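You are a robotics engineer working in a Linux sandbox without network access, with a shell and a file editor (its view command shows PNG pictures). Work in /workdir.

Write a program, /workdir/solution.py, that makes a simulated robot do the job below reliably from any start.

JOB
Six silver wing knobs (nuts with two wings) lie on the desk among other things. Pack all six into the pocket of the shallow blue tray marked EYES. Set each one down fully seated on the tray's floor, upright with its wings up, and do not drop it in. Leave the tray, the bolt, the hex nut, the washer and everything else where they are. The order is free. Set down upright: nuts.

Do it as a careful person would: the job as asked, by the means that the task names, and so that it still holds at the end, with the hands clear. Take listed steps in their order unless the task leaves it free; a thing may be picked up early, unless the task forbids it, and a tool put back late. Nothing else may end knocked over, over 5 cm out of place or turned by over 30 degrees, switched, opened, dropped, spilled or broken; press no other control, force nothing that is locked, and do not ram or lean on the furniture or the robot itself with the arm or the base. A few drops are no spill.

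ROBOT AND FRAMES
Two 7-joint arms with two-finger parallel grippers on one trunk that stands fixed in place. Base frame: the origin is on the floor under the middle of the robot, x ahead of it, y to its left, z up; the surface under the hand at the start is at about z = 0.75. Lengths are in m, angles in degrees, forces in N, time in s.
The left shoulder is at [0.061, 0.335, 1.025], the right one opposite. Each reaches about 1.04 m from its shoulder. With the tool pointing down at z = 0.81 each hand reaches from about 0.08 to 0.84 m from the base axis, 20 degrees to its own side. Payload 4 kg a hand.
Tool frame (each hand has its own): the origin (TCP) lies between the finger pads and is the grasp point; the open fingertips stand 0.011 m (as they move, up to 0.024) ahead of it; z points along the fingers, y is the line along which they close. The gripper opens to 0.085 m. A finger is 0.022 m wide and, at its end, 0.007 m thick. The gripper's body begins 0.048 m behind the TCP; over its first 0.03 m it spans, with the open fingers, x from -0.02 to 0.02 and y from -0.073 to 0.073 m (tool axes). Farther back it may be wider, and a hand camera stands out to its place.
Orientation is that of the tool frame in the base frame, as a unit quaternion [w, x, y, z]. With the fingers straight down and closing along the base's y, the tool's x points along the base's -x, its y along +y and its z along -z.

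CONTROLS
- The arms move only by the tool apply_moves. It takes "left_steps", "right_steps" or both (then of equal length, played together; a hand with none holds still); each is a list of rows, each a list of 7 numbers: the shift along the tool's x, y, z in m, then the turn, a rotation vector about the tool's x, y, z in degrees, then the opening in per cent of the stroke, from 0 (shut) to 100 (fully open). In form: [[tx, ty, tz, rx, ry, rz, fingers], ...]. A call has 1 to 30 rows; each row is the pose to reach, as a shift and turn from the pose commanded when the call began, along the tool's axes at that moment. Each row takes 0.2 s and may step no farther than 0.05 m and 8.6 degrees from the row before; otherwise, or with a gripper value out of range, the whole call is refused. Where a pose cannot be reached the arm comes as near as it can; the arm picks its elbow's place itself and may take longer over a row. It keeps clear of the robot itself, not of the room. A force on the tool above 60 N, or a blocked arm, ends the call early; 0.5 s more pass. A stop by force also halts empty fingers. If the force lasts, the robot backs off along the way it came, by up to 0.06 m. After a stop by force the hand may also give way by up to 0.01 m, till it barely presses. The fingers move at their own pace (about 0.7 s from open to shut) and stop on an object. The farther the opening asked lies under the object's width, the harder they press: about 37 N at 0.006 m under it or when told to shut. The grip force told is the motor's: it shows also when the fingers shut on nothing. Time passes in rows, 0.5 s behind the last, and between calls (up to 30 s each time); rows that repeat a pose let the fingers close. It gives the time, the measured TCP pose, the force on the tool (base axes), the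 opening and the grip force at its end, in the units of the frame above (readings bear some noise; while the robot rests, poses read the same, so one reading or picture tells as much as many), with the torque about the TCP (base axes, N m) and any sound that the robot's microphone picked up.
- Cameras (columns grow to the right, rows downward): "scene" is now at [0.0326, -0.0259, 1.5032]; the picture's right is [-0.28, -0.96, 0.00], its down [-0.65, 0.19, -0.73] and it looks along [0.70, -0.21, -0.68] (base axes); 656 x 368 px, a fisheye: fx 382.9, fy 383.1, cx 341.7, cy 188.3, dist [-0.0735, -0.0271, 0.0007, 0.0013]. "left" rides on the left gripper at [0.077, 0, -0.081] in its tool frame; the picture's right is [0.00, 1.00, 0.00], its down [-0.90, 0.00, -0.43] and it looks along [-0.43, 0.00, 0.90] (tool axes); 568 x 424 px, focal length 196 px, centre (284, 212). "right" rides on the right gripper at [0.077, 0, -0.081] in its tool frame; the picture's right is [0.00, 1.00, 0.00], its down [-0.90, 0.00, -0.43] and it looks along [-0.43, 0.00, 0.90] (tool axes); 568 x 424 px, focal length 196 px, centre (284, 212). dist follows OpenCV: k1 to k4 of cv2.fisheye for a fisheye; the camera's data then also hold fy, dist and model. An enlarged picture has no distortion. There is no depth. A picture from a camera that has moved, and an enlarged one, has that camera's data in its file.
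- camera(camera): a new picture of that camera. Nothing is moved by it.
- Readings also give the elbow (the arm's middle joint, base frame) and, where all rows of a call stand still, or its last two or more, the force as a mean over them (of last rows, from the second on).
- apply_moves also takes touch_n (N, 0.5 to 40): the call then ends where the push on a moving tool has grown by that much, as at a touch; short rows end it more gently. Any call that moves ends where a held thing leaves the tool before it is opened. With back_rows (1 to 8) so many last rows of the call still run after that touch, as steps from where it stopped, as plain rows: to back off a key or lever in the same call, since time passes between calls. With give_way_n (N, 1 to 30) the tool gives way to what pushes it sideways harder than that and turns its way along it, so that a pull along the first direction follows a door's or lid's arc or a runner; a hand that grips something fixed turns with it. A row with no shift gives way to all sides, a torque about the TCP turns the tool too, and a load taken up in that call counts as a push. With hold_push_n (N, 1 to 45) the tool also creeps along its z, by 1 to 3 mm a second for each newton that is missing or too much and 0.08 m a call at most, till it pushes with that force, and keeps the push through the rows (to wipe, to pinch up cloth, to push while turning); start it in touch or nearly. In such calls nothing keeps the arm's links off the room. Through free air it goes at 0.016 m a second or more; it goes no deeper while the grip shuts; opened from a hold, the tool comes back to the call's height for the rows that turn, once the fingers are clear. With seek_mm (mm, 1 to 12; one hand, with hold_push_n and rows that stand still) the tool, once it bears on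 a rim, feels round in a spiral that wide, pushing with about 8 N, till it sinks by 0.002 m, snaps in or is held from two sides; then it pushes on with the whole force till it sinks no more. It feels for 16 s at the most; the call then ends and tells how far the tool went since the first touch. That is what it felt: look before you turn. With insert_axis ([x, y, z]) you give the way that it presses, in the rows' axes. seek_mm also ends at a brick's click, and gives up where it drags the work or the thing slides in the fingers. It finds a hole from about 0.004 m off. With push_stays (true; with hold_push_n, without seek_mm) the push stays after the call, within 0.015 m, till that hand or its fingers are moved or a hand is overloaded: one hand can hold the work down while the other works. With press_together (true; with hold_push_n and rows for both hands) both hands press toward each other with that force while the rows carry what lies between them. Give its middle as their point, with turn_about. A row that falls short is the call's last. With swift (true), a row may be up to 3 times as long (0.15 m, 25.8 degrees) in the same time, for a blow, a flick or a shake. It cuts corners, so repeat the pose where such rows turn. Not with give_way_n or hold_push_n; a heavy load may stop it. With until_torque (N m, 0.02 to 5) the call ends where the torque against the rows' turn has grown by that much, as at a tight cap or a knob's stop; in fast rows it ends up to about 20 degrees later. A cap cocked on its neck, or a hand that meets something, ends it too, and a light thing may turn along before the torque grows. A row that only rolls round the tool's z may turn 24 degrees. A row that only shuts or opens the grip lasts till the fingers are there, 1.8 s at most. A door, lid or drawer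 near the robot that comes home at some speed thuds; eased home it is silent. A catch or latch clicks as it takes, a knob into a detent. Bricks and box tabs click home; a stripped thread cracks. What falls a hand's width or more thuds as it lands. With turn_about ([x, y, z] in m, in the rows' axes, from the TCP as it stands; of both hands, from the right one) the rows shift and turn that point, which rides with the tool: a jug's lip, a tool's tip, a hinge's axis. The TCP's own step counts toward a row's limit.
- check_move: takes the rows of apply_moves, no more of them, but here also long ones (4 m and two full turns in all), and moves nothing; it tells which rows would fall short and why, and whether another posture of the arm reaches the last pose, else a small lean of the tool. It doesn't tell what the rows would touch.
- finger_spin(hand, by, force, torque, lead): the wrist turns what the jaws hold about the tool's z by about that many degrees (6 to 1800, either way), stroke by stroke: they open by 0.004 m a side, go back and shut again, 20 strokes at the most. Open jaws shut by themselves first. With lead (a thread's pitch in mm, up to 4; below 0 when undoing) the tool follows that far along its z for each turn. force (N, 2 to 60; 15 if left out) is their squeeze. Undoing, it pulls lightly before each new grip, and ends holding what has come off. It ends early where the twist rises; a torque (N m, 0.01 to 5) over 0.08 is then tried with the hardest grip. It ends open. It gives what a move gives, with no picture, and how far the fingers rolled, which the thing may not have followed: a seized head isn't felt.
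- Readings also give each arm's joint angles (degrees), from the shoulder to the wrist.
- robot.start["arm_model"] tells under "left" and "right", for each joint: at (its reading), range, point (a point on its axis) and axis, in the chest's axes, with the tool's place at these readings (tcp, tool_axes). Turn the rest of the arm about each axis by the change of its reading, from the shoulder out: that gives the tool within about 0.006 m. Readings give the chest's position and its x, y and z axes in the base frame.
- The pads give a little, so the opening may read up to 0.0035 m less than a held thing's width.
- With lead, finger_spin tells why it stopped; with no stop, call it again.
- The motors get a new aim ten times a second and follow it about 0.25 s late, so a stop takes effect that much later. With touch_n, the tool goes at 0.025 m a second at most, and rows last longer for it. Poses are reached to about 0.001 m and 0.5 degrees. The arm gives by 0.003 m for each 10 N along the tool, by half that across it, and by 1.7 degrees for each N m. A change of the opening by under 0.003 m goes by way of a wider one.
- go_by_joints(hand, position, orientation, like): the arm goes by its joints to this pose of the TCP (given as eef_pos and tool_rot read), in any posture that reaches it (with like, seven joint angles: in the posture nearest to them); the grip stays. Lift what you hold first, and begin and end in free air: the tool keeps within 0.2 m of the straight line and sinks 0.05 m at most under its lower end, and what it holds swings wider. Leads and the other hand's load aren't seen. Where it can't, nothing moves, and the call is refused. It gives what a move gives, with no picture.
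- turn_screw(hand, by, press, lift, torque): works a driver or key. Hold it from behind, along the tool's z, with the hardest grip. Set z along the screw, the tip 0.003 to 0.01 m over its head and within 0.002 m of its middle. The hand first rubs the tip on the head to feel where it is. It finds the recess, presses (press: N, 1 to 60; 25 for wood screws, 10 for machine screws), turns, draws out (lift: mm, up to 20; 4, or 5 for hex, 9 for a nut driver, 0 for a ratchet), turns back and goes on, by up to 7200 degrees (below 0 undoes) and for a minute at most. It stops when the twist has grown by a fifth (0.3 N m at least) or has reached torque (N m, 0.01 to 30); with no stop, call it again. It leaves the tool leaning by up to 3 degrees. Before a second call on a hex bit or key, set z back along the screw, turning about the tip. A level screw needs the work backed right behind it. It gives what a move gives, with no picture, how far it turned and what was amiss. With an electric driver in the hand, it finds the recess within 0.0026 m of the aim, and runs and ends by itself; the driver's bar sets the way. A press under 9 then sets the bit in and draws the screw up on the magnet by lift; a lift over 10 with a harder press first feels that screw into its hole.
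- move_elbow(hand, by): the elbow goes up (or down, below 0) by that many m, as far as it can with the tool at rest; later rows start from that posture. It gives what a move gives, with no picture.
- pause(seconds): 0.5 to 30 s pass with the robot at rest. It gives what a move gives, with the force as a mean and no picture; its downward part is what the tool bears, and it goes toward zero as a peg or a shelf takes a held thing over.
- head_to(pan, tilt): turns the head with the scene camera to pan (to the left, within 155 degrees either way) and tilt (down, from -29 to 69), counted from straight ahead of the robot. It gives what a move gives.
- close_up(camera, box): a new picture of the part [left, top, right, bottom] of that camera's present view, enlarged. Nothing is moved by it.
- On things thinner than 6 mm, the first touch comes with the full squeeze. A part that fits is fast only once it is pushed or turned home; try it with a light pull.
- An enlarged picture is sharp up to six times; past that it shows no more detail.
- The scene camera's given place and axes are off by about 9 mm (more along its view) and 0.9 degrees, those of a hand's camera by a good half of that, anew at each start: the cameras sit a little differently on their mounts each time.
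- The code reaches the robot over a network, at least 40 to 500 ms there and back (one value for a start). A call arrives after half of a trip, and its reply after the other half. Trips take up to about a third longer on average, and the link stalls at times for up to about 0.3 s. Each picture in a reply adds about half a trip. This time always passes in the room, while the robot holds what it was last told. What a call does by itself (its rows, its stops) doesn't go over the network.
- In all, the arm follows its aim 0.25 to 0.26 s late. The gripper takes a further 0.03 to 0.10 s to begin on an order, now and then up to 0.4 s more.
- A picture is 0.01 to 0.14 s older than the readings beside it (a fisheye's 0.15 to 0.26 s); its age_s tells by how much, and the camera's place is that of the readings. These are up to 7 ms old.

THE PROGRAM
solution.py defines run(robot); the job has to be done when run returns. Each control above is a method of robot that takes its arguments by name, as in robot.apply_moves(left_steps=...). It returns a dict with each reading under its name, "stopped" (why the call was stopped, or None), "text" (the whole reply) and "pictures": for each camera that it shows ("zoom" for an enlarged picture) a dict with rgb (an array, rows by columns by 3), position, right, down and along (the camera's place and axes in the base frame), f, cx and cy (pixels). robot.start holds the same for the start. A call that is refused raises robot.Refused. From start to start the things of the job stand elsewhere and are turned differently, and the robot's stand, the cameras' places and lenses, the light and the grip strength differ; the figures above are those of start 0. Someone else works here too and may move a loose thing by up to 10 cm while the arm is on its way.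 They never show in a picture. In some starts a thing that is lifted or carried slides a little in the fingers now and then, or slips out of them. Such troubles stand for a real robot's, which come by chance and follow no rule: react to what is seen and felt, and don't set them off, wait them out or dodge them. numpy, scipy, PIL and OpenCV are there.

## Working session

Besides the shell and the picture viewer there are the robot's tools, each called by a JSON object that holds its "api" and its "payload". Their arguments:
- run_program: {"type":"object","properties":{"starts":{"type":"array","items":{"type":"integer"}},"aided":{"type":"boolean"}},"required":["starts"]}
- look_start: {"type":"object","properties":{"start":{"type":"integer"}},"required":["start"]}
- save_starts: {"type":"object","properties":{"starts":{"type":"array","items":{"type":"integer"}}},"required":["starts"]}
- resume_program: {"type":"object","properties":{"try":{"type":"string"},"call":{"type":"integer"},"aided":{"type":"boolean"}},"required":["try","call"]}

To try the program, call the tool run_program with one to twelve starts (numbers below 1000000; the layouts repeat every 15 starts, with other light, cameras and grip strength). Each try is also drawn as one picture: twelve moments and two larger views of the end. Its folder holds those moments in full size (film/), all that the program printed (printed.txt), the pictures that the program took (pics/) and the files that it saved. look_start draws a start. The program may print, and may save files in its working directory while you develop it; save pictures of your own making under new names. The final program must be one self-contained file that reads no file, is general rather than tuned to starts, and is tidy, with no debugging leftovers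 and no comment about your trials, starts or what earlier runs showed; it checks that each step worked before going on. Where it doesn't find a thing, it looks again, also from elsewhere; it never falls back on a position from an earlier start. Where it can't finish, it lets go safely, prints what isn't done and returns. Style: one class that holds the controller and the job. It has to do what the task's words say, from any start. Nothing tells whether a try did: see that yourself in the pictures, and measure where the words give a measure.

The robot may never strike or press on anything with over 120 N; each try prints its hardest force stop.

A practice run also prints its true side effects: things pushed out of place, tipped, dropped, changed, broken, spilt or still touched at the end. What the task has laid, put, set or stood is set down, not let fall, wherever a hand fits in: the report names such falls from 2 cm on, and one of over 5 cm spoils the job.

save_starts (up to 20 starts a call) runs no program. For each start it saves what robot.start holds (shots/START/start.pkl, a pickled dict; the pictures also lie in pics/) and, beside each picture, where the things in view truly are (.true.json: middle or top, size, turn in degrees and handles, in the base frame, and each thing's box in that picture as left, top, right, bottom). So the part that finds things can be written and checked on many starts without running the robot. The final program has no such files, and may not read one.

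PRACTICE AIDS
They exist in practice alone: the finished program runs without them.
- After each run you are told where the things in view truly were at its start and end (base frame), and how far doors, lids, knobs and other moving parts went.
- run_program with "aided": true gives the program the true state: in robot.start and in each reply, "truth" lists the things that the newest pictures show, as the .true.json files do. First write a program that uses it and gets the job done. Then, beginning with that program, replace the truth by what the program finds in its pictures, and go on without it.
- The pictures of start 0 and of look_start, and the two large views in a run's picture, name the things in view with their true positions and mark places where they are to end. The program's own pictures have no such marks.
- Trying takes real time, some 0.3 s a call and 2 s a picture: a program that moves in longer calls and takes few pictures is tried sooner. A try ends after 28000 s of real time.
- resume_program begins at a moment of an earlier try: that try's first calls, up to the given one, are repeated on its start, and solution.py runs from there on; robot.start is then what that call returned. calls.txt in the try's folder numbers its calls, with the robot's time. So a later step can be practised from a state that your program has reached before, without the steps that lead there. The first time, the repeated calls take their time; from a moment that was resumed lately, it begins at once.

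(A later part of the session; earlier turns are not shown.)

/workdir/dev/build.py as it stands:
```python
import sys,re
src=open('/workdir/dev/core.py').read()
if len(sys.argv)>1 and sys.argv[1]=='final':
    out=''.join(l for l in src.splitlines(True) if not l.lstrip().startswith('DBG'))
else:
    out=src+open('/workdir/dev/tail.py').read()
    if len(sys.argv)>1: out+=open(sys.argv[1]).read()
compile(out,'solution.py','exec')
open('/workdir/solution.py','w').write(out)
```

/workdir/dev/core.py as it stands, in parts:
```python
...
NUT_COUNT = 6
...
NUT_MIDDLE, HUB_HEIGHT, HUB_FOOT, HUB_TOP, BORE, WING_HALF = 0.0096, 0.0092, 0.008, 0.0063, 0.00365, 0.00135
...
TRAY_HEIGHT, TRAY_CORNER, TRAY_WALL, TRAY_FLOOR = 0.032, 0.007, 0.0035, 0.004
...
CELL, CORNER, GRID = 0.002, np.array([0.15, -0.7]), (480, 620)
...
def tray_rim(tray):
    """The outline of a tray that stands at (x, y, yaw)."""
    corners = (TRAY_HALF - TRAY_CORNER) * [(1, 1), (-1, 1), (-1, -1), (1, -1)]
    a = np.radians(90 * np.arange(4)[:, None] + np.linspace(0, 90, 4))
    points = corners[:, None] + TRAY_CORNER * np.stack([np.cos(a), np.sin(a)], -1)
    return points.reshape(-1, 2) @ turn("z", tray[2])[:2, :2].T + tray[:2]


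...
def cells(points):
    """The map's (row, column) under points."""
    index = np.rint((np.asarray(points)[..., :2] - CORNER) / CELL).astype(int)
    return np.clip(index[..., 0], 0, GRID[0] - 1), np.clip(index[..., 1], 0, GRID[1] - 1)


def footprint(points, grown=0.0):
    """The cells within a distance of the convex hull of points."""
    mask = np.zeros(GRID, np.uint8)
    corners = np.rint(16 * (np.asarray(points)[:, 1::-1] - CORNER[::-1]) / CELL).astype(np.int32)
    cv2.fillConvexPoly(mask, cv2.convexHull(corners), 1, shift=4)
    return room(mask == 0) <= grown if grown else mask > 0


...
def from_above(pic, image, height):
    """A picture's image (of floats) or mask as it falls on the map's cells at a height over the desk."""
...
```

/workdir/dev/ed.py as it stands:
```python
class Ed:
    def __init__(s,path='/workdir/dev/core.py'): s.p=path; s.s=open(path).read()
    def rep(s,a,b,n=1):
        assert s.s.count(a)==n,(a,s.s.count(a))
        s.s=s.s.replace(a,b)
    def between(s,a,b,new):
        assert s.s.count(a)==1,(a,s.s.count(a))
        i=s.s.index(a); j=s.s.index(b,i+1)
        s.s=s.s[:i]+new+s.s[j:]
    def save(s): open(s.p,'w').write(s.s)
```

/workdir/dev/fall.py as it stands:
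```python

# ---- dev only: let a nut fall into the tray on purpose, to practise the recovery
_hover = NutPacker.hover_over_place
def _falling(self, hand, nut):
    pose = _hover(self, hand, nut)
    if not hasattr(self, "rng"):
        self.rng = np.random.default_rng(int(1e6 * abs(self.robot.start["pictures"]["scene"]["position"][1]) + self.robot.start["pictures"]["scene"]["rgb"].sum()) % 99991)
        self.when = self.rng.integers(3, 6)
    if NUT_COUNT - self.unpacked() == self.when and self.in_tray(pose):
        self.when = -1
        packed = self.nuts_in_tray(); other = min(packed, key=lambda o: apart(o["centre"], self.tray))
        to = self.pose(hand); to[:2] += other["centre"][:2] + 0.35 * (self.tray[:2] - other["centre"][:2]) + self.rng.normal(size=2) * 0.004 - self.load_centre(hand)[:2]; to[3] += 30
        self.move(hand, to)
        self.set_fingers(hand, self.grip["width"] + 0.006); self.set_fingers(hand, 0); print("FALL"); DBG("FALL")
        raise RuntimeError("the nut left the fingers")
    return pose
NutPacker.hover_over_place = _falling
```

```bash
cd /workdir/dev && python - <<'E'
from ed import Ed
e=Ed()
e.between('''        silver = CORNER + CELL * np.argwhere(from_above(pic, blueness''','''        for _ in range(NUT_COUNT - len(self.nuts)):''','''        inside = CORNER + CELL * np.argwhere(footprint(tray_rim(self.tray)))
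        red = from_above(pic, pic["rgb"][..., 0].astype(np.float32), TRAY_FLOOR + NUT_MIDDLE)[cells(inside)]
        silver = inside[red > 1.7 * np.median(red)]
''')
e.rep("if len(silver) > 12:","if len(silver) > 5:")
e.save()
E
python build.py fall.py; sed -n '/def inspect/,/def run(self)/p' core.py
```

```text
    def inspect(self):
        """Looks into the tray, measures every nut in it anew, and examines whatever else shows on its floor."""
        hand = self.go_to_see(self.tray, 0.22, angles=(0, 12))
        pic, _ = self.look(hand)
        for nut in self.nuts_in_tray():
            if self.examine(hand, pic, nut["centre"], 0.006) is not nut:
                self.forget(nut)
        inside = CORNER + CELL * np.argwhere(footprint(tray_rim(self.tray)))
        red = from_above(pic, pic["rgb"][..., 0].astype(np.float32), TRAY_FLOOR + NUT_MIDDLE)[cells(inside)]
        silver = inside[red > 1.7 * np.median(red)]
        for _ in range(NUT_COUNT - len(self.nuts)):
            silver = silver[self.space_at(silver) > 0.005]
            DBG("      silver", len(silver))
            if len(silver) > 5:
                densest = silver[(apart(silver[:, None], silver) < 0.015).sum(1).argmax()]
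                self.examine(hand, pic, silver[apart(silver, densest) < 0.02].mean(0))
                silver = silver[apart(silver, densest) > 0.01]

    def pack(self):
        last_seen, in_doubt = None, False
        for _ in range(40):
            if in_doubt or not self.unpacked():
                self.inspect()
            self.search(last_seen, thoroughly=self.tray is None or self.next_nut() is None)
            nut = self.next_nut()
            if nut is None or self.tray is None:
                return
            last_seen, in_doubt = self.tray, False
            try:
                if self.in_tray(nut["centre"]):
                    self.make_room(nut)
                self.transfer(nut)
            except (RuntimeError, self.robot.Refused) as trouble:
                DBG("TROUBLE", trouble)
                print("Looking again, as", trouble)
                self.troubles.append(nut["centre"].copy())
                in_doubt = self.in_tray(nut["centre"]) or self.in_tray(self.pose(self.working), 0.05)
                was_held = bool(self.grip)
                self.recover()
                last_seen = self.pose(self.working) if was_held else nut["centre"]
                self.forget(nut)
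            self.target = None

    def run(self):
```

{"api": "run_program", "payload": {"starts": [5,10,2,4], "aided": true}}

```text
start 5: the program ran to its end; ended at 629 s after 295 calls; force stops 0; side effects: spare wing nut tipped; picture: runs/025_start5/film.png
truly, at the start (base frame, m): wing nut middle [0.591, 0.084, 0.76], turned 5.0 degrees; eye tray middle [0.545, -0.175, 0.766], turned -172.0 degrees; wing nut middle [0.478, 0.021, 0.76], turned -177.0 degrees; wing nut middle [0.414, -0.01, 0.76], turned 62.0 degrees; wing nut middle [0.607, 0.003, 0.76], turned -29.0 degrees; wing nut middle [0.621, -0.339, 0.76], turned -53.0 degrees; wing nut middle [0.51, -0.291, 0.76], turned 21.0 degrees; vision computer power button middle [0.563, -0.498, 0.977], slid to -0.0 (shut 0.0, open 0.002); vision computer middle [0.752, -0.46, 0.934], turned -90.0 degrees; capture button middle [0.375, 0.58, 0.784], slid to -0.0 (shut 0.0, open 0.002); washer middle [0.56, -0.31, 0.751], turned -90.0 degrees; pen pot middle [0.7, -0.3, 0.799], turned -90.0 degrees; eraser middle [0.73, -0.17, 0.756], turned -90.0 degrees; peg stand middle [0.594, 0.846, 0.792], turned -76.0 degrees; nut middle [0.49, -0.075, 0.754], turned -90.0 degrees; nut tub middle [0.682, 0.847, 0.792], turned -90.0 degrees
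truly, at the end (base frame, m): wing nut middle [0.512, -0.202, 0.764], turned 98.0 degrees; eye tray middle [0.545, -0.175, 0.766], turned -172.0 degrees; wing nut middle [0.558, -0.146, 0.761], turned 110.0 degrees; wing nut middle [0.579, -0.147, 0.764], turned 98.0 degrees; wing nut middle [0.549, -0.197, 0.764], turned -82.0 degrees; wing nut middle [0.586, -0.192, 0.764], turned -82.0 degrees; wing nut middle [0.538, -0.155, 0.764], turned 95.0 degrees; capture button middle [0.375, 0.58, 0.784], slid to -0.0 (shut 0.0, open 0.002); washer middle [0.56, -0.31, 0.751], turned -90.0 degrees; vision computer middle [0.752, -0.46, 0.934], turned -90.0 degrees; pen pot middle [0.7, -0.3, 0.799], turned -90.0 degrees
truly, parts that move: vision computer power button slides from 0 (shut) to 2 (open) mm: -0 at the start, -0 to -0 on the way, -0 at the end; capture button slides from 0 (shut) to 2 (open) mm: -0 at the start, -0 to -0 on the way, -0 at the end
FALL
Looking again, as the nut left the fingers
Looking again, as no grip and place suit a nut
Looking again, as no grip and place suit a nut
Looking again, as no grip and place suit a nut
Looking again, as no grip and place suit a nut
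Looking again, as no grip and place suit a nut
Looking again, as no grip and place suit a nut
Not done: 1 of the six wing nuts do not stand upright in the tray.

start 10: the program ran to its end; ended at 860 s after 495 calls; force stops 0; side effects: none; picture: runs/025_start10/film.png
truly, at the start (base frame, m): wing nut middle [0.81, 0.161, 0.76], turned 149.0 degrees; eye tray middle [0.777, 0.012, 0.766], turned 115.0 degrees; wing nut middle [0.626, 0.19, 0.76], turned -31.0 degrees; wing nut middle [0.679, 0.232, 0.76], turned 113.0 degrees; wing nut middle [0.651, -0.04, 0.76], turned 72.0 degrees; wing nut middle [0.642, -0.111, 0.76], turned 108.0 degrees; wing nut middle [0.681, -0.307, 0.76], turned 12.0 degrees; washer middle [0.71, -0.21, 0.751], turned -90.0 degrees; bolt middle [0.68, 0.15, 0.759], turned -90.0 degrees; nut middle [0.64, 0.025, 0.754], turned -90.0 degrees; pen pot middle [0.85, -0.2, 0.799], turned -90.0 degrees; vision computer middle [0.902, -0.36, 0.934], turned -90.0 degrees
truly, at the end (base frame, m): wing nut middle [0.799, 0.02, 0.764], turned -155.0 degrees; eye tray middle [0.777, 0.012, 0.766], turned 115.0 degrees; wing nut middle [0.756, 0.001, 0.773], turned 62.0 degrees; wing nut middle [0.779, 0.054, 0.764], turned -154.0 degrees; wing nut middle [0.743, 0.035, 0.764], turned 25.0 degrees; wing nut middle [0.774, -0.032, 0.764], turned 25.0 degrees; wing nut middle [0.757, 0.002, 0.764], turned 29.0 degrees
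truly, parts that move: capture button slides from 0 (shut) to 2 (open) mm: -0 at the start, -0 to -0 on the way, -0 at the end; vision computer power button slides from 0 (shut) to 2 (open) mm: -0 at the start, -0 to -0 on the way, -0 at the end
FALL
Looking again, as the nut left the fingers
Skipping a view, as no hand gets a view of that place
Looking again, as no grip and place suit a nut
Skipping a view, as no hand gets a view of that place
Skipping a view, as no hand gets a view of that place
Skipping a view, as no hand gets a view of that place
Not done: 1 of the six wing nuts do not stand upright in the tray.

start 2: the program ran to its end; ended at 1842 s after 1045 calls; force stops 0; side effects: spare wing nut tipped; picture: runs/025_start2/film.png
truly, at the start (base frame, m): wing nut middle [0.646, 0.203, 0.76], turned 125.0 degrees; eye tray middle [0.667, -0.051, 0.766], turned -26.0 degrees; wing nut middle [0.534, 0.063, 0.76], turned 118.0 degrees; wing nut middle [0.562, -0.191, 0.76], turned 30.0 degrees; wing nut middle [0.457, 0.141, 0.76], turned -76.0 degrees; wing nut middle [0.462, -0.1, 0.76], turned 84.0 degrees; wing nut middle [0.493, -0.383, 0.76], turned -13.0 degrees; vision computer power button middle [0.613, -0.448, 0.977], slid to -0.0 (shut 0.0, open 0.002); bolt middle [0.58, 0.1, 0.759], turned -90.0 degrees; washer middle [0.61, -0.26, 0.751], turned -90.0 degrees; nut middle [0.54, -0.025, 0.754], turned -90.0 degrees; brass screw eye middle [0.8, 0.15, 0.804], turned -90.0 degrees; brass screw eye middle [0.8, 0.09, 0.804], turned -90.0 degrees; pen pot middle [0.75, -0.25, 0.799], turned -90.0 degrees; brass screw eye middle [0.8, 0.21, 0.804], turned -90.0 degrees; test block middle [0.8, 0.15, 0.772], turned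 -90.0 degrees
truly, at the end (base frame, m): wing nut middle [0.69, -0.082, 0.759], turned -132.0 degrees; eye tray middle [0.667, -0.051, 0.766], turned -26.0 degrees; wing nut middle [0.625, -0.053, 0.764], turned 62.0 degrees; wing nut middle [0.677, -0.031, 0.764], turned 64.0 degrees; wing nut middle [0.645, -0.014, 0.764], turned -116.0 degrees; wing nut middle [0.694, -0.088, 0.764], turned 61.0 degrees; wing nut middle [0.658, -0.071, 0.764], turned -116.0 degrees; capture button middle [0.425, 0.63, 0.784], slid to -0.0 (shut 0.0, open 0.002); vision computer middle [0.802, -0.41, 0.934], turned -90.0 degrees
truly, parts that move: vision computer power button slides from 0 (shut) to 2 (open) mm: -0 at the start, -0 to -0 on the way, -0 at the end; capture button slides from 0 (shut) to 2 (open) mm: -0 at the start, -0 to -0 on the way, -0 at the end
FALL
Looking again, as the nut left the fingers
Looking again, as the fingers met something before they were round the nut
Looking again, as no grip and place suit a nut
Skipping a view, as no hand gets a view of that place
Not done: 1 of the six wing nuts do not stand upright in the tray.

start 4: the program ran to its end; ended at 515 s after 279 calls; force stops 0; side effects: none; picture: runs/025_start4/film.png
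truly, at the start (base frame, m): wing nut middle [0.466, 0.191, 0.76], turned 86.0 degrees; eye tray middle [0.626, 0.041, 0.766], turned -171.0 degrees; wing nut middle [0.524, 0.231, 0.76], turned -16.0 degrees; wing nut middle [0.437, 0.131, 0.76], turned -154.0 degrees; wing nut middle [0.515, -0.138, 0.76], turned -98.0 degrees; wing nut middle [0.436, -0.234, 0.76], turned -43.0 degrees; wing nut middle [0.461, -0.1, 0.76], turned 59.0 degrees; washer middle [0.56, -0.21, 0.751], turned -90.0 degrees; brass screw eye middle [0.75, 0.26, 0.804], turned -90.0 degrees; bolt middle [0.53, 0.15, 0.759], turned -90.0 degrees; pen pot middle [0.7, -0.2, 0.799], turned -90.0 degrees; brass screw eye middle [0.75, 0.2, 0.804], turned -90.0 degrees; vision computer middle [0.752, -0.36, 0.934], turned -90.0 degrees; brass screw eye middle [0.75, 0.14, 0.804], turned -90.0 degrees; nut middle [0.49, 0.025, 0.754], turned -90.0 degrees; test block middle [0.75, 0.2, 0.772], turned -90.0 degrees
truly, at the end (base frame, m): wing nut middle [0.659, 0.066, 0.764], turned 88.0 degrees; eye tray middle [0.628, 0.039, 0.766], turned -170.0 degrees; wing nut middle [0.665, 0.024, 0.764], turned -80.0 degrees; wing nut middle [0.623, 0.057, 0.764], turned 108.0 degrees; wing nut middle [0.595, 0.011, 0.764], turned -80.0 degrees; wing nut middle [0.632, 0.02, 0.764], turned -81.0 degrees; wing nut middle [0.589, 0.053, 0.764], turned 100.0 degrees; capture button middle [0.375, 0.68, 0.784], slid to -0.0 (shut 0.0, open 0.002); vision computer middle [0.752, -0.36, 0.934], turned -90.0 degrees; bolt middle [0.53, 0.15, 0.759], turned -90.0 degrees
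truly, parts that move: capture button slides from 0 (shut) to 2 (open) mm: -0 at the start, -0 to -0 on the way, -0 at the end; vision computer power button slides from 0 (shut) to 2 (open) mm: -0 at the start, -0 to -0 on the way, -0 at the end
FALL
Looking again, as the nut left the fingers
Looking again, as the fingers did not close on the nut as they should
All six wing nuts stand upright in the tray.
```

```bash
cd /workdir/dev && python build.py && cp core.py core_v3.py && tail -c 300 ../solution.py
```

```text
xc()); print(_tb.format_exc()[-600:])
    finally:
        DBG("real %.0f cpu %.0f" % (_time.time() - t0, _time.process_time()))
        _pickle.dump(dict(poses=p.poses, states=_STATES, pics=p.pics, top=job.top, desk=job.desk, nuts=job.nuts, tray=job.tray, mounts=job.mounts), open("log.pkl", "wb"))
```

{"api": "run_program", "payload": {"starts": [115,116,117,118,119,120,121,122,123,124,125,126]}}

```text
start 115: the program ran to its end; ended at 475 s after 227 calls; force stops 0; side effects: none; picture: runs/026_start115/film.png
truly, at the start (base frame, m): wing nut middle [0.81, 0.161, 0.76], turned 149.0 degrees; eye tray middle [0.777, 0.012, 0.766], turned 115.0 degrees; wing nut middle [0.626, 0.19, 0.76], turned -31.0 degrees; wing nut middle [0.679, 0.232, 0.76], turned 113.0 degrees; wing nut middle [0.651, -0.04, 0.76], turned 72.0 degrees; wing nut middle [0.642, -0.111, 0.76], turned 108.0 degrees; wing nut middle [0.681, -0.307, 0.76], turned 12.0 degrees; vision computer power button middle [0.713, -0.398, 0.977], slid to -0.0 (shut 0.0, open 0.002); bolt middle [0.68, 0.15, 0.759], turned -90.0 degrees; washer middle [0.71, -0.21, 0.751], turned -90.0 degrees; nut middle [0.64, 0.025, 0.754], turned -90.0 degrees; brass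 screw eye middle [0.9, 0.26, 0.804], turned -90.0 degrees; brass screw eye middle [0.9, 0.2, 0.804], turned -90.0 degrees; pen pot middle [0.85, -0.2, 0.799], turned -90.0 degrees; brass screw eye middle [0.9, 0.14, 0.804], turned -90.0 degrees; test block middle [0.9, 0.2, 0.772], turned -90.0 degrees
truly, at the end (base frame, m): wing nut middle [0.799, 0.021, 0.764], turned -144.0 degrees; eye tray middle [0.777, 0.012, 0.766], turned 115.0 degrees; wing nut middle [0.813, -0.014, 0.764], turned -155.0 degrees; wing nut middle [0.741, 0.036, 0.764], turned 25.0 degrees; wing nut middle [0.773, -0.031, 0.764], turned -155.0 degrees; wing nut middle [0.757, 0.003, 0.764], turned 25.0 degrees
truly, parts that move: vision computer power button slides from 0 (shut) to 2 (open) mm: -0 at the start, -0 to -0 on the way, -0 at the end; capture button slides from 0 (shut) to 2 (open) mm: -0 at the start, -0 to -0 on the way, -0 at the end
Looking again, as the fingers did not close on the nut as they should
All six wing nuts stand upright in the tray.

start 116: the program ran to its end; ended at 403 s after 213 calls; force stops 0; side effects: none; picture: runs/026_start116/film.png
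truly, at the start (base frame, m): wing nut middle [0.442, 0.038, 0.76], turned 4.0 degrees; eye tray middle [0.596, -0.114, 0.766], turned 165.0 degrees; wing nut middle [0.602, 0.164, 0.76], turned -47.0 degrees; wing nut middle [0.653, 0.012, 0.76], turned 61.0 degrees; wing nut middle [0.435, -0.086, 0.76], turned 109.0 degrees; wing nut middle [0.508, -0.405, 0.76], turned 83.0 degrees; wing nut middle [0.595, -0.274, 0.76], turned 55.0 degrees; vision computer power button middle [0.563, -0.498, 0.977], slid to -0.0 (shut 0.0, open 0.002); bolt middle [0.53, 0.05, 0.759], turned -90.0 degrees; washer middle [0.56, -0.31, 0.751], turned -90.0 degrees; nut middle [0.49, -0.075, 0.754], turned -90.0 degrees; pen pot middle [0.7, -0.3, 0.799], turned -90.0 degrees; vision computer middle [0.752, -0.46, 0.934], turned -90.0 degrees; brass screw eye middle [0.75, 0.1, 0.804], turned -90.0 degrees; brass screw eye middle [0.75, 0.16, 0.804], turned -90.0 degrees; brass screw eye middle [0.75, 0.04, 0.804], turned -90.0 degrees
truly, at the end (base frame, m): wing nut middle [0.638, -0.104, 0.764], turned 75.0 degrees; eye tray middle [0.596, -0.114, 0.766], turned 165.0 degrees; wing nut middle [0.556, -0.125, 0.764], turned -105.0 degrees; wing nut middle [0.567, -0.082, 0.764], turned -106.0 degrees; wing nut middle [0.626, -0.144, 0.764], turned 75.0 degrees; wing nut middle [0.603, -0.091, 0.764], turned 75.0 degrees; wing nut middle [0.59, -0.138, 0.764], turned 89.0 degrees; capture button middle [0.375, 0.58, 0.784], slid to -0.0 (shut 0.0, open 0.002); washer middle [0.56, -0.31, 0.751], turned -90.0 degrees; vision computer middle [0.752, -0.46, 0.934], turned -90.0 degrees; pen pot middle [0.7, -0.3, 0.799], turned -90.0 degrees
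truly, parts that move: vision computer power button slides from 0 (shut) to 2 (open) mm: -0 at the start, -0 to -0 on the way, -0 at the end; capture button slides from 0 (shut) to 2 (open) mm: -0 at the start, -0 to -0 on the way, -0 at the end
All six wing nuts stand upright in the tray.

start 117: the program ran to its end; ended at 353 s after 181 calls; force stops 0; side effects: none; picture: runs/026_start117/film.png
truly, at the start (base frame, m): wing nut middle [0.51, 0.278, 0.76], turned 54.0 degrees; eye tray middle [0.691, 0.084, 0.766], turned 100.0 degrees; wing nut middle [0.71, 0.243, 0.76], turned 3.0 degrees; wing nut middle [0.472, 0.104, 0.76], turned 123.0 degrees; wing nut middle [0.521, -0.217, 0.76], turned -48.0 degrees; wing nut middle [0.511, -0.027, 0.76], turned 147.0 degrees; wing nut middle [0.562, -0.326, 0.76], turned 140.0 degrees; washer middle [0.61, -0.21, 0.751], turned -90.0 degrees; bolt middle [0.58, 0.15, 0.759], turned -90.0 degrees; nut middle [0.54, 0.025, 0.754], turned -90.0 degrees; pen pot middle [0.75, -0.2, 0.799], turned -90.0 degrees; brass screw eye middle [0.8, 0.2, 0.804], turned -90.0 degrees; brass screw eye middle [0.8, 0.14, 0.804], turned -90.0 degrees; eraser middle [0.78, -0.07, 0.756], turned -90.0 degrees; brass screw eye middle [0.8, 0.26, 0.804], turned -90.0 degrees; vision computer middle [0.802, -0.36, 0.934], turned -90.0 degrees
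truly, at the end (base frame, m): wing nut middle [0.705, 0.124, 0.764], turned 10.0 degrees; eye tray middle [0.691, 0.084, 0.766], turned 100.0 degrees; wing nut middle [0.71, 0.087, 0.764], turned 10.0 degrees; wing nut middle [0.719, 0.05, 0.764], turned 10.0 degrees; wing nut middle [0.677, 0.043, 0.764], turned 10.0 degrees; wing nut middle [0.663, 0.116, 0.764], turned -171.0 degrees; wing nut middle [0.668, 0.08, 0.764], turned -165.0 degrees; capture button middle [0.425, 0.68, 0.784], slid to -0.0 (shut 0.0, open 0.002); bolt middle [0.58, 0.15, 0.759], turned -90.0 degrees; vision computer middle [0.802, -0.36, 0.934], turned -90.0 degrees
truly, parts that move: capture button slides from 0 (shut) to 2 (open) mm: -0 at the start, -0 to -0 on the way, -0 at the end; vision computer power button slides from 0 (shut) to 2 (open) mm: -0 at the start, -0 to -0 on the way, -0 at the end
Looking again, as a nut is no longer where it was seen
All six wing nuts stand upright in the tray.

start 118: the program ran to its end; ended at 616 s after 270 calls; force stops 0; side effects: none; picture: runs/026_start118/film.png
truly, at the start (base frame, m): wing nut middle [0.604, 0.234, 0.76], turned 70.0 degrees; eye tray middle [0.695, 0.015, 0.766], turned 89.0 degrees; wing nut middle [0.522, 0.175, 0.76], turned -117.0 degrees; wing nut middle [0.482, 0.013, 0.76], turned -118.0 degrees; wing nut middle [0.45, -0.256, 0.76], turned -149.0 degrees; wing nut middle [0.55, -0.341, 0.76], turned 103.0 degrees; wing nut middle [0.583, -0.098, 0.76], turned -103.0 degrees; vision computer power button middle [0.613, -0.398, 0.977], slid to -0.0 (shut 0.0, open 0.002); bolt middle [0.58, 0.15, 0.759], turned -90.0 degrees; nut middle [0.54, 0.025, 0.754], turned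 -90.0 degrees; washer middle [0.61, -0.21, 0.751], turned -90.0 degrees; vision computer middle [0.802, -0.36, 0.934], turned -90.0 degrees; brass screw eye middle [0.8, 0.2, 0.804], turned -90.0 degrees; brass screw eye middle [0.8, 0.14, 0.804], turned -90.0 degrees; pen pot middle [0.75, -0.2, 0.799], turned -90.0 degrees; brass screw eye middle [0.8, 0.26, 0.804], turned -90.0 degrees
truly, at the end (base frame, m): wing nut middle [0.676, 0.051, 0.764], turned -2.0 degrees; eye tray middle [0.695, 0.015, 0.766], turned 89.0 degrees; wing nut middle [0.717, -0.023, 0.764], turned 179.0 degrees; wing nut middle [0.719, 0.05, 0.764], turned -1.0 degrees; wing nut middle [0.65, -0.054, 0.792], turned 178.0 degrees; wing nut middle [0.72, 0.014, 0.764], turned 177.0 degrees; wing nut middle [0.673, 0.014, 0.764], turned -2.0 degrees; eraser middle [0.78, -0.07, 0.756], turned -90.0 degrees; nut middle [0.54, 0.025, 0.754], turned -90.0 degrees; washer middle [0.61, -0.21, 0.751], turned -90.0 degrees; pen pot middle [0.75, -0.2, 0.799], turned -90.0 degrees; bolt middle [0.58, 0.15, 0.759], turned -90.0 degrees; capture button middle [0.425, 0.68, 0.784], slid to -0.0 (shut 0.0, open 0.002); rubber stamp middle [0.9, 0.06, 0.789], turned -80.0 degrees; test block middle [0.8, 0.2, 0.772], turned -90.0 degrees; vision computer middle [0.802, -0.36, 0.934], turned -90.0 degrees
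truly, parts that move: vision computer power button slides from 0 (shut) to 2 (open) mm: -0 at the start, -0 to -0 on the way, -0 at the end; capture button slides from 0 (shut) to 2 (open) mm: -0 at the start, -0 to -0 on the way, -0 at the end
Looking again, as the right hand did not get where it was sent: out of reach
Looking again, as the right hand did not get where it was sent: out of reach
Looking again, as the right hand did not get where it was sent: out of reach
Looking again, as the fingers did not close on the nut as they should
Looking again, as the right hand did not get where it was sent: out of reach
Looking again, as the right hand did not get where it was sent: out of reach
Setting the nut down here, as the right hand did not get where it was sent: out of reach
Stopping, as the right hand did not get where it was sent: out of reach
Not done: 1 of the six wing nuts do not stand upright in the tray.

start 119: the program ran to its end; ended at 413 s after 184 calls; force stops 0; side effects: none; picture: runs/026_start119/film.png
truly, at the start (base frame, m): wing nut middle [0.597, -0.12, 0.76], turned -113.0 degrees; eye tray middle [0.69, -0.089, 0.766], turned -101.0 degrees; wing nut middle [0.699, 0.077, 0.76], turned -6.0 degrees; wing nut middle [0.498, -0.036, 0.76], turned 131.0 degrees; wing nut middle [0.45, -0.352, 0.76], turned 133.0 degrees; wing nut middle [0.536, -0.161, 0.76], turned 142.0 degrees; wing nut middle [0.487, -0.218, 0.76], turned -145.0 degrees; vision computer power button middle [0.613, -0.498, 0.977], slid to -0.0 (shut 0.0, open 0.002); washer middle [0.61, -0.31, 0.751], turned -90.0 degrees; pen pot middle [0.75, -0.3, 0.799], turned -90.0 degrees; vision computer middle [0.802, -0.46, 0.934], turned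 -90.0 degrees; bolt middle [0.58, 0.05, 0.759], turned -90.0 degrees; nut middle [0.54, -0.075, 0.754], turned -90.0 degrees; brass screw eye middle [0.8, 0.16, 0.804], turned -90.0 degrees; eraser middle [0.78, -0.17, 0.756], turned -90.0 degrees; brass screw eye middle [0.8, 0.1, 0.804], turned -90.0 degrees
truly, at the end (base frame, m): wing nut middle [0.718, -0.057, 0.764], turned 168.0 degrees; eye tray middle [0.69, -0.089, 0.766], turned -101.0 degrees; wing nut middle [0.711, -0.093, 0.764], turned -11.0 degrees; wing nut middle [0.676, -0.048, 0.764], turned 169.0 degrees; wing nut middle [0.67, -0.084, 0.764], turned 169.0 degrees; wing nut middle [0.661, -0.121, 0.764], turned 169.0 degrees; wing nut middle [0.705, -0.129, 0.764], turned 169.0 degrees; capture button middle [0.425, 0.58, 0.784], slid to -0.0 (shut 0.0, open 0.002); washer middle [0.61, -0.31, 0.751], turned -90.0 degrees; vision computer middle [0.802, -0.46, 0.934], turned -90.0 degrees
truly, parts that move: vision computer power button slides from 0 (shut) to 2 (open) mm: -0 at the start, -0 to -0 on the way, -0 at the end; capture button slides from 0 (shut) to 2 (open) mm: -0 at the start, -0 to -0 on the way, -0 at the end
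Looking again, as a nut is no longer where it was seen
All six wing nuts stand upright in the tray.

start 120: the program ran to its end; ended at 467 s after 212 calls; force stops 0; side effects: none; picture: runs/026_start120/film.png
truly, at the start (base frame, m): wing nut middle [0.624, 0.194, 0.76], turned 164.0 degrees; eye tray middle [0.619, -0.095, 0.766], turned -69.0 degrees; wing nut middle [0.663, 0.066, 0.76], turned 85.0 degrees; wing nut middle [0.405, -0.022, 0.76], turned -81.0 degrees; wing nut middle [0.511, -0.149, 0.76], turned -78.0 degrees; wing nut middle [0.45, -0.289, 0.76], turned 108.0 degrees; wing nut middle [0.42, -0.342, 0.76], turned 64.0 degrees; vision computer power button middle [0.563, -0.448, 0.977], slid to -0.0 (shut 0.0, open 0.002); bolt middle [0.53, 0.1, 0.759], turned -90.0 degrees; nut middle [0.49, -0.025, 0.754], turned -90.0 degrees; vision computer middle [0.752, -0.41, 0.934], turned -90.0 degrees; brass screw eye middle [0.75, 0.09, 0.804], turned -90.0 degrees; washer middle [0.56, -0.26, 0.751], turned -90.0 degrees; brass screw eye middle [0.75, 0.15, 0.804], turned -90.0 degrees; brass screw eye middle [0.75, 0.21, 0.804], turned -90.0 degrees; test block middle [0.75, 0.15, 0.772], turned -90.0 degrees
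truly, at the end (base frame, m): wing nut middle [0.626, -0.054, 0.764], turned -155.0 degrees; eye tray middle [0.619, -0.095, 0.766], turned -69.0 degrees; wing nut middle [0.611, -0.14, 0.764], turned 22.0 degrees; wing nut middle [0.586, -0.07, 0.764], turned -159.0 degrees; wing nut middle [0.653, -0.123, 0.764], turned -159.0 degrees; wing nut middle [0.598, -0.104, 0.764], turned -159.0 degrees; wing nut middle [0.641, -0.085, 0.764], turned 21.0 degrees; capture button middle [0.375, 0.63, 0.784], slid to -0.0 (shut 0.0, open 0.002); vision computer middle [0.752, -0.41, 0.934], turned -90.0 degrees; pen pot middle [0.7, -0.25, 0.799], turned -90.0 degrees
truly, parts that move: vision computer power button slides from 0 (shut) to 2 (open) mm: -0 at the start, -0 to -0 on the way, -0 at the end; capture button slides from 0 (shut) to 2 (open) mm: -0 at the start, -0 to -0 on the way, -0 at the end
All six wing nuts stand upright in the tray.

start 121: the program ran to its end; ended at 363 s after 193 calls; force stops 0; side effects: none; picture: runs/026_start121/film.png
truly, at the start (base frame, m): wing nut middle [0.37, 0.141, 0.76], turned 119.0 degrees; eye tray middle [0.559, -0.104, 0.766], turned 136.0 degrees; wing nut middle [0.6, 0.119, 0.76], turned 9.0 degrees; wing nut middle [0.408, 0.037, 0.76], turned 12.0 degrees; wing nut middle [0.481, -0.341, 0.76], turned -4.0 degrees; wing nut middle [0.379, -0.076, 0.76], turned -59.0 degrees; wing nut middle [0.403, -0.342, 0.76], turned -108.0 degrees; vision computer power button middle [0.513, -0.498, 0.977], slid to -0.0 (shut 0.0, open 0.002); bolt middle [0.48, 0.05, 0.759], turned -90.0 degrees; brass screw eye middle [0.7, 0.1, 0.804], turned -90.0 degrees; brass screw eye middle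 [0.7, 0.16, 0.804], turned -90.0 degrees; brass screw eye middle [0.7, 0.04, 0.804], turned -90.0 degrees; test block middle [0.7, 0.1, 0.772], turned -90.0 degrees; nut middle [0.44, -0.075, 0.754], turned -90.0 degrees; washer middle [0.51, -0.31, 0.751], turned -90.0 degrees; vision computer middle [0.702, -0.46, 0.934], turned -90.0 degrees
truly, at the end (base frame, m): wing nut middle [0.601, -0.114, 0.764], turned 45.0 degrees; eye tray middle [0.559, -0.104, 0.766], turned 136.0 degrees; wing nut middle [0.516, -0.094, 0.764], turned -137.0 degrees; wing nut middle [0.549, -0.062, 0.764], turned 45.0 degrees; wing nut middle [0.57, -0.145, 0.764], turned -134.0 degrees; wing nut middle [0.544, -0.12, 0.764], turned -135.0 degrees; wing nut middle [0.577, -0.087, 0.764], turned -134.0 degrees; vision computer power button middle [0.513, -0.498, 0.977], slid to -0.0 (shut 0.0, open 0.002); capture button middle [0.325, 0.58, 0.784], slid to -0.0 (shut 0.0, open 0.002); washer middle [0.51, -0.31, 0.751], turned -90.0 degrees; vision computer middle [0.702, -0.46, 0.934], turned -90.0 degrees; pen pot middle [0.65, -0.3, 0.799], turned -90.0 degrees; peg stand middle [0.544, 0.846, 0.792], turned -76.0 degrees
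truly, parts that move: vision computer power button slides from 0 (shut) to 2 (open) mm: -0 at the start, -0 to -0 on the way, -0 at the end; capture button slides from 0 (shut) to 2 (open) mm: -0 at the start, -0 to -0 on the way, -0 at the end
All six wing nuts stand upright in the tray.

start 122: the program ran to its end; ended at 366 s after 192 calls; force stops 0; side effects: none; picture: runs/026_start122/film.png
truly, at the start (base frame, m): wing nut middle [0.646, 0.203, 0.76], turned 125.0 degrees; eye tray middle [0.667, -0.051, 0.766], turned -26.0 degrees; wing nut middle [0.534, 0.063, 0.76], turned 117.0 degrees; wing nut middle [0.562, -0.191, 0.76], turned 29.0 degrees; wing nut middle [0.457, 0.141, 0.76], turned -77.0 degrees; wing nut middle [0.462, -0.1, 0.76], turned 84.0 degrees; wing nut middle [0.493, -0.383, 0.76], turned -13.0 degrees; bolt middle [0.58, 0.1, 0.759], turned -90.0 degrees; washer middle [0.61, -0.26, 0.751], turned -90.0 degrees; nut middle [0.54, -0.025, 0.754], turned -90.0 degrees; brass screw eye middle [0.8, 0.21, 0.804], turned -90.0 degrees; brass screw eye middle [0.8, 0.15, 0.804], turned -90.0 degrees; brass screw eye middle [0.8, 0.09, 0.804], turned -90.0 degrees; test block middle [0.8, 0.15, 0.772], turned -90.0 degrees; pen pot middle [0.75, -0.25, 0.799], turned -90.0 degrees; vision computer middle [0.802, -0.41, 0.934], turned -90.0 degrees
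truly, at the end (base frame, m): wing nut middle [0.712, -0.046, 0.764], turned 64.0 degrees; eye tray middle [0.668, -0.051, 0.766], turned -26.0 degrees; wing nut middle [0.644, -0.014, 0.764], turned -116.0 degrees; wing nut middle [0.658, -0.071, 0.764], turned 63.0 degrees; wing nut middle [0.624, -0.054, 0.764], turned -117.0 degrees; wing nut middle [0.69, -0.088, 0.764], turned 64.0 degrees; wing nut middle [0.678, -0.031, 0.764], turned 64.0 degrees; capture button middle [0.425, 0.63, 0.784], slid to -0.0 (shut 0.0, open 0.002); vision computer middle [0.802, -0.41, 0.934], turned -90.0 degrees
truly, parts that move: capture button slides from 0 (shut) to 2 (open) mm: -0 at the start, -0 to -0 on the way, -0 at the end; vision computer power button slides from 0 (shut) to 2 (open) mm: -0 at the start, -0 to -0 on the way, -0 at the end
All six wing nuts stand upright in the tray.

start 123: the program ran to its end; ended at 356 s after 183 calls; force stops 0; side effects: none; picture: runs/026_start123/film.png
truly, at the start (base frame, m): wing nut middle [0.514, 0.166, 0.76], turned 28.0 degrees; eye tray middle [0.584, -0.04, 0.766], turned 99.0 degrees; wing nut middle [0.426, 0.219, 0.76], turned 146.0 degrees; wing nut middle [0.416, 0.018, 0.76], turned -88.0 degrees; wing nut middle [0.385, -0.064, 0.76], turned 125.0 degrees; wing nut middle [0.559, -0.199, 0.76], turned 7.0 degrees; wing nut middle [0.406, -0.303, 0.76], turned 100.0 degrees; vision computer power button middle [0.513, -0.448, 0.977], slid to -0.0 (shut 0.0, open 0.002); brass screw eye middle [0.7, 0.21, 0.804], turned -90.0 degrees; brass screw eye middle [0.7, 0.15, 0.804], turned -90.0 degrees; bolt middle [0.48, 0.1, 0.759], turned -90.0 degrees; washer middle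 [0.51, -0.26, 0.751], turned -90.0 degrees; brass screw eye middle [0.7, 0.09, 0.804], turned -90.0 degrees; vision computer middle [0.702, -0.41, 0.934], turned -90.0 degrees; test block middle [0.7, 0.15, 0.772], turned -90.0 degrees; pen pot middle [0.65, -0.25, 0.799], turned -90.0 degrees
truly, at the end (base frame, m): wing nut middle [0.599, 0.0, 0.764], turned 9.0 degrees; eye tray middle [0.584, -0.04, 0.766], turned 99.0 degrees; wing nut middle [0.563, -0.044, 0.764], turned -171.0 degrees; wing nut middle [0.568, -0.081, 0.764], turned -171.0 degrees; wing nut middle [0.613, -0.074, 0.764], turned 9.0 degrees; wing nut middle [0.556, -0.008, 0.764], turned 8.0 degrees; wing nut middle [0.607, -0.037, 0.764], turned -171.0 degrees; capture button middle [0.325, 0.63, 0.784], slid to -0.0 (shut 0.0, open 0.002); vision computer middle [0.702, -0.41, 0.934], turned -90.0 degrees; pen pot middle [0.65, -0.25, 0.799], turned -90.0 degrees
truly, parts that move: vision computer power button slides from 0 (shut) to 2 (open) mm: -0 at the start, -0 to -0 on the way, -0 at the end; capture button slides from 0 (shut) to 2 (open) mm: -0 at the start, -0 to -0 on the way, -0 at the end
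All six wing nuts stand upright in the tray.

start 124: the program ran to its end; ended at 338 s after 184 calls; force stops 0; side effects: none; picture: runs/026_start124/film.png
truly, at the start (base frame, m): wing nut middle [0.466, 0.191, 0.76], turned 86.0 degrees; eye tray middle [0.626, 0.041, 0.766], turned -171.0 degrees; wing nut middle [0.524, 0.231, 0.76], turned -16.0 degrees; wing nut middle [0.437, 0.131, 0.76], turned -154.0 degrees; wing nut middle [0.515, -0.138, 0.76], turned -98.0 degrees; wing nut middle [0.436, -0.234, 0.76], turned -43.0 degrees; wing nut middle [0.461, -0.1, 0.76], turned 59.0 degrees; vision computer power button middle [0.563, -0.398, 0.977], slid to -0.0 (shut 0.0, open 0.002); bolt middle [0.53, 0.15, 0.759], turned -90.0 degrees; washer middle [0.56, -0.21, 0.751], turned -90.0 degrees; vision computer middle [0.752, -0.36, 0.934], turned -90.0 degrees; pen pot middle [0.7, -0.2, 0.799], turned -90.0 degrees; brass screw eye middle [0.75, 0.26, 0.804], turned -90.0 degrees; brass screw eye middle [0.75, 0.2, 0.804], turned -90.0 degrees; nut middle [0.49, 0.025, 0.754], turned -90.0 degrees; brass screw eye middle [0.75, 0.14, 0.804], turned -90.0 degrees
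truly, at the end (base frame, m): wing nut middle [0.666, 0.025, 0.764], turned 99.0 degrees; eye tray middle [0.626, 0.041, 0.766], turned -171.0 degrees; wing nut middle [0.659, 0.068, 0.764], turned 100.0 degrees; wing nut middle [0.587, 0.057, 0.764], turned -81.0 degrees; wing nut middle [0.621, 0.064, 0.764], turned -80.0 degrees; wing nut middle [0.63, 0.019, 0.764], turned -81.0 degrees; wing nut middle [0.594, 0.015, 0.764], turned 99.0 degrees; capture button middle [0.375, 0.68, 0.784], slid to -0.0 (shut 0.0, open 0.002); vision computer middle [0.752, -0.36, 0.934], turned -90.0 degrees; bolt middle [0.53, 0.15, 0.759], turned -90.0 degrees
truly, parts that move: vision computer power button slides from 0 (shut) to 2 (open) mm: -0 at the start, -0 to -0 on the way, -0 at the end; capture button slides from 0 (shut) to 2 (open) mm: -0 at the start, -0 to -0 on the way, -0 at the end
All six wing nuts stand upright in the tray.

start 125: the program ran to its end; ended at 356 s after 179 calls; force stops 0; side effects: none; picture: runs/026_start125/film.png
truly, at the start (base frame, m): wing nut middle [0.591, 0.084, 0.76], turned 5.0 degrees; eye tray middle [0.545, -0.175, 0.766], turned -172.0 degrees; wing nut middle [0.478, 0.021, 0.76], turned -177.0 degrees; wing nut middle [0.414, -0.01, 0.76], turned 62.0 degrees; wing nut middle [0.607, 0.003, 0.76], turned -29.0 degrees; wing nut middle [0.621, -0.339, 0.76], turned -53.0 degrees; wing nut middle [0.51, -0.291, 0.76], turned 21.0 degrees; bolt middle [0.53, 0.05, 0.759], turned -90.0 degrees; washer middle [0.56, -0.31, 0.751], turned -90.0 degrees; brass screw eye middle [0.75, 0.1, 0.804], turned -90.0 degrees; vision computer middle [0.752, -0.46, 0.934], turned -90.0 degrees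; brass screw eye middle [0.75, 0.16, 0.804], turned -90.0 degrees; brass screw eye middle [0.75, 0.04, 0.804], turned -90.0 degrees; nut middle [0.49, -0.075, 0.754], turned -90.0 degrees; pen pot middle [0.7, -0.3, 0.799], turned -90.0 degrees; test block middle [0.75, 0.1, 0.772], turned -90.0 degrees
truly, at the end (base frame, m): wing nut middle [0.543, -0.155, 0.764], turned 97.0 degrees; eye tray middle [0.545, -0.175, 0.766], turned -172.0 degrees; wing nut middle [0.511, -0.201, 0.764], turned 98.0 degrees; wing nut middle [0.585, -0.192, 0.764], turned 98.0 degrees; wing nut middle [0.506, -0.157, 0.764], turned -83.0 degrees; wing nut middle [0.548, -0.195, 0.764], turned -83.0 degrees; wing nut middle [0.579, -0.148, 0.764], turned 98.0 degrees; capture button middle [0.375, 0.58, 0.784], slid to -0.0 (shut 0.0, open 0.002); washer middle [0.56, -0.31, 0.751], turned -90.0 degrees; vision computer middle [0.752, -0.46, 0.934], turned -90.0 degrees; pen pot middle [0.7, -0.3, 0.799], turned -90.0 degrees
truly, parts that move: capture button slides from 0 (shut) to 2 (open) mm: -0 at the start, -0 to -0 on the way, -0 at the end; vision computer power button slides from 0 (shut) to 2 (open) mm: -0 at the start, -0 to -0 on the way, -0 at the end
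All six wing nuts stand upright in the tray.

start 126: the program ran to its end; ended at 365 s after 169 calls; force stops 0; side effects: none; picture: runs/026_start126/film.png
truly, at the start (base frame, m): wing nut middle [0.571, 0.198, 0.76], turned 143.0 degrees; eye tray middle [0.59, -0.08, 0.766], turned -90.0 degrees; wing nut middle [0.438, -0.017, 0.76], turned -117.0 degrees; wing nut middle [0.483, -0.036, 0.76], turned -141.0 degrees; wing nut middle [0.414, -0.074, 0.76], turned 57.0 degrees; wing nut middle [0.547, -0.208, 0.76], turned 81.0 degrees; wing nut middle [0.427, -0.404, 0.76], turned -174.0 degrees; bolt middle [0.53, 0.05, 0.759], turned -90.0 degrees; washer middle [0.56, -0.31, 0.751], turned -90.0 degrees; pen pot middle [0.7, -0.3, 0.799], turned -90.0 degrees; brass screw eye middle [0.75, 0.1, 0.804], turned -90.0 degrees; brass screw eye middle [0.75, 0.16, 0.804], turned -90.0 degrees; vision computer middle [0.752, -0.46, 0.934], turned -90.0 degrees; brass screw eye middle [0.75, 0.04, 0.804], turned -90.0 degrees; nut middle [0.49, -0.075, 0.754], turned -90.0 degrees; test block middle [0.75, 0.1, 0.772], turned -90.0 degrees
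truly, at the end (base frame, m): wing nut middle [0.613, -0.044, 0.764], turned 179.0 degrees; eye tray middle [0.59, -0.08, 0.766], turned -90.0 degrees; wing nut middle [0.568, -0.116, 0.764], turned 179.0 degrees; wing nut middle [0.567, -0.043, 0.764], turned -180.0 degrees; wing nut middle [0.612, -0.117, 0.764], turned 0.0 degrees; wing nut middle [0.568, -0.081, 0.764], turned 0.0 degrees; wing nut middle [0.612, -0.079, 0.764], turned 180.0 degrees; capture button middle [0.375, 0.58, 0.784], slid to -0.0 (shut 0.0, open 0.002); washer middle [0.56, -0.31, 0.751], turned -90.0 degrees; vision computer middle [0.752, -0.46, 0.934], turned -90.0 degrees; pen pot middle [0.7, -0.3, 0.799], turned -90.0 degrees
truly, parts that move: capture button slides from 0 (shut) to 2 (open) mm: -0 at the start, -0 to -0 on the way, -0 at the end; vision computer power button slides from 0 (shut) to 2 (open) mm: -0 at the start, -0 to -0 on the way, -0 at the end
All six wing nuts stand upright in the tray.
```

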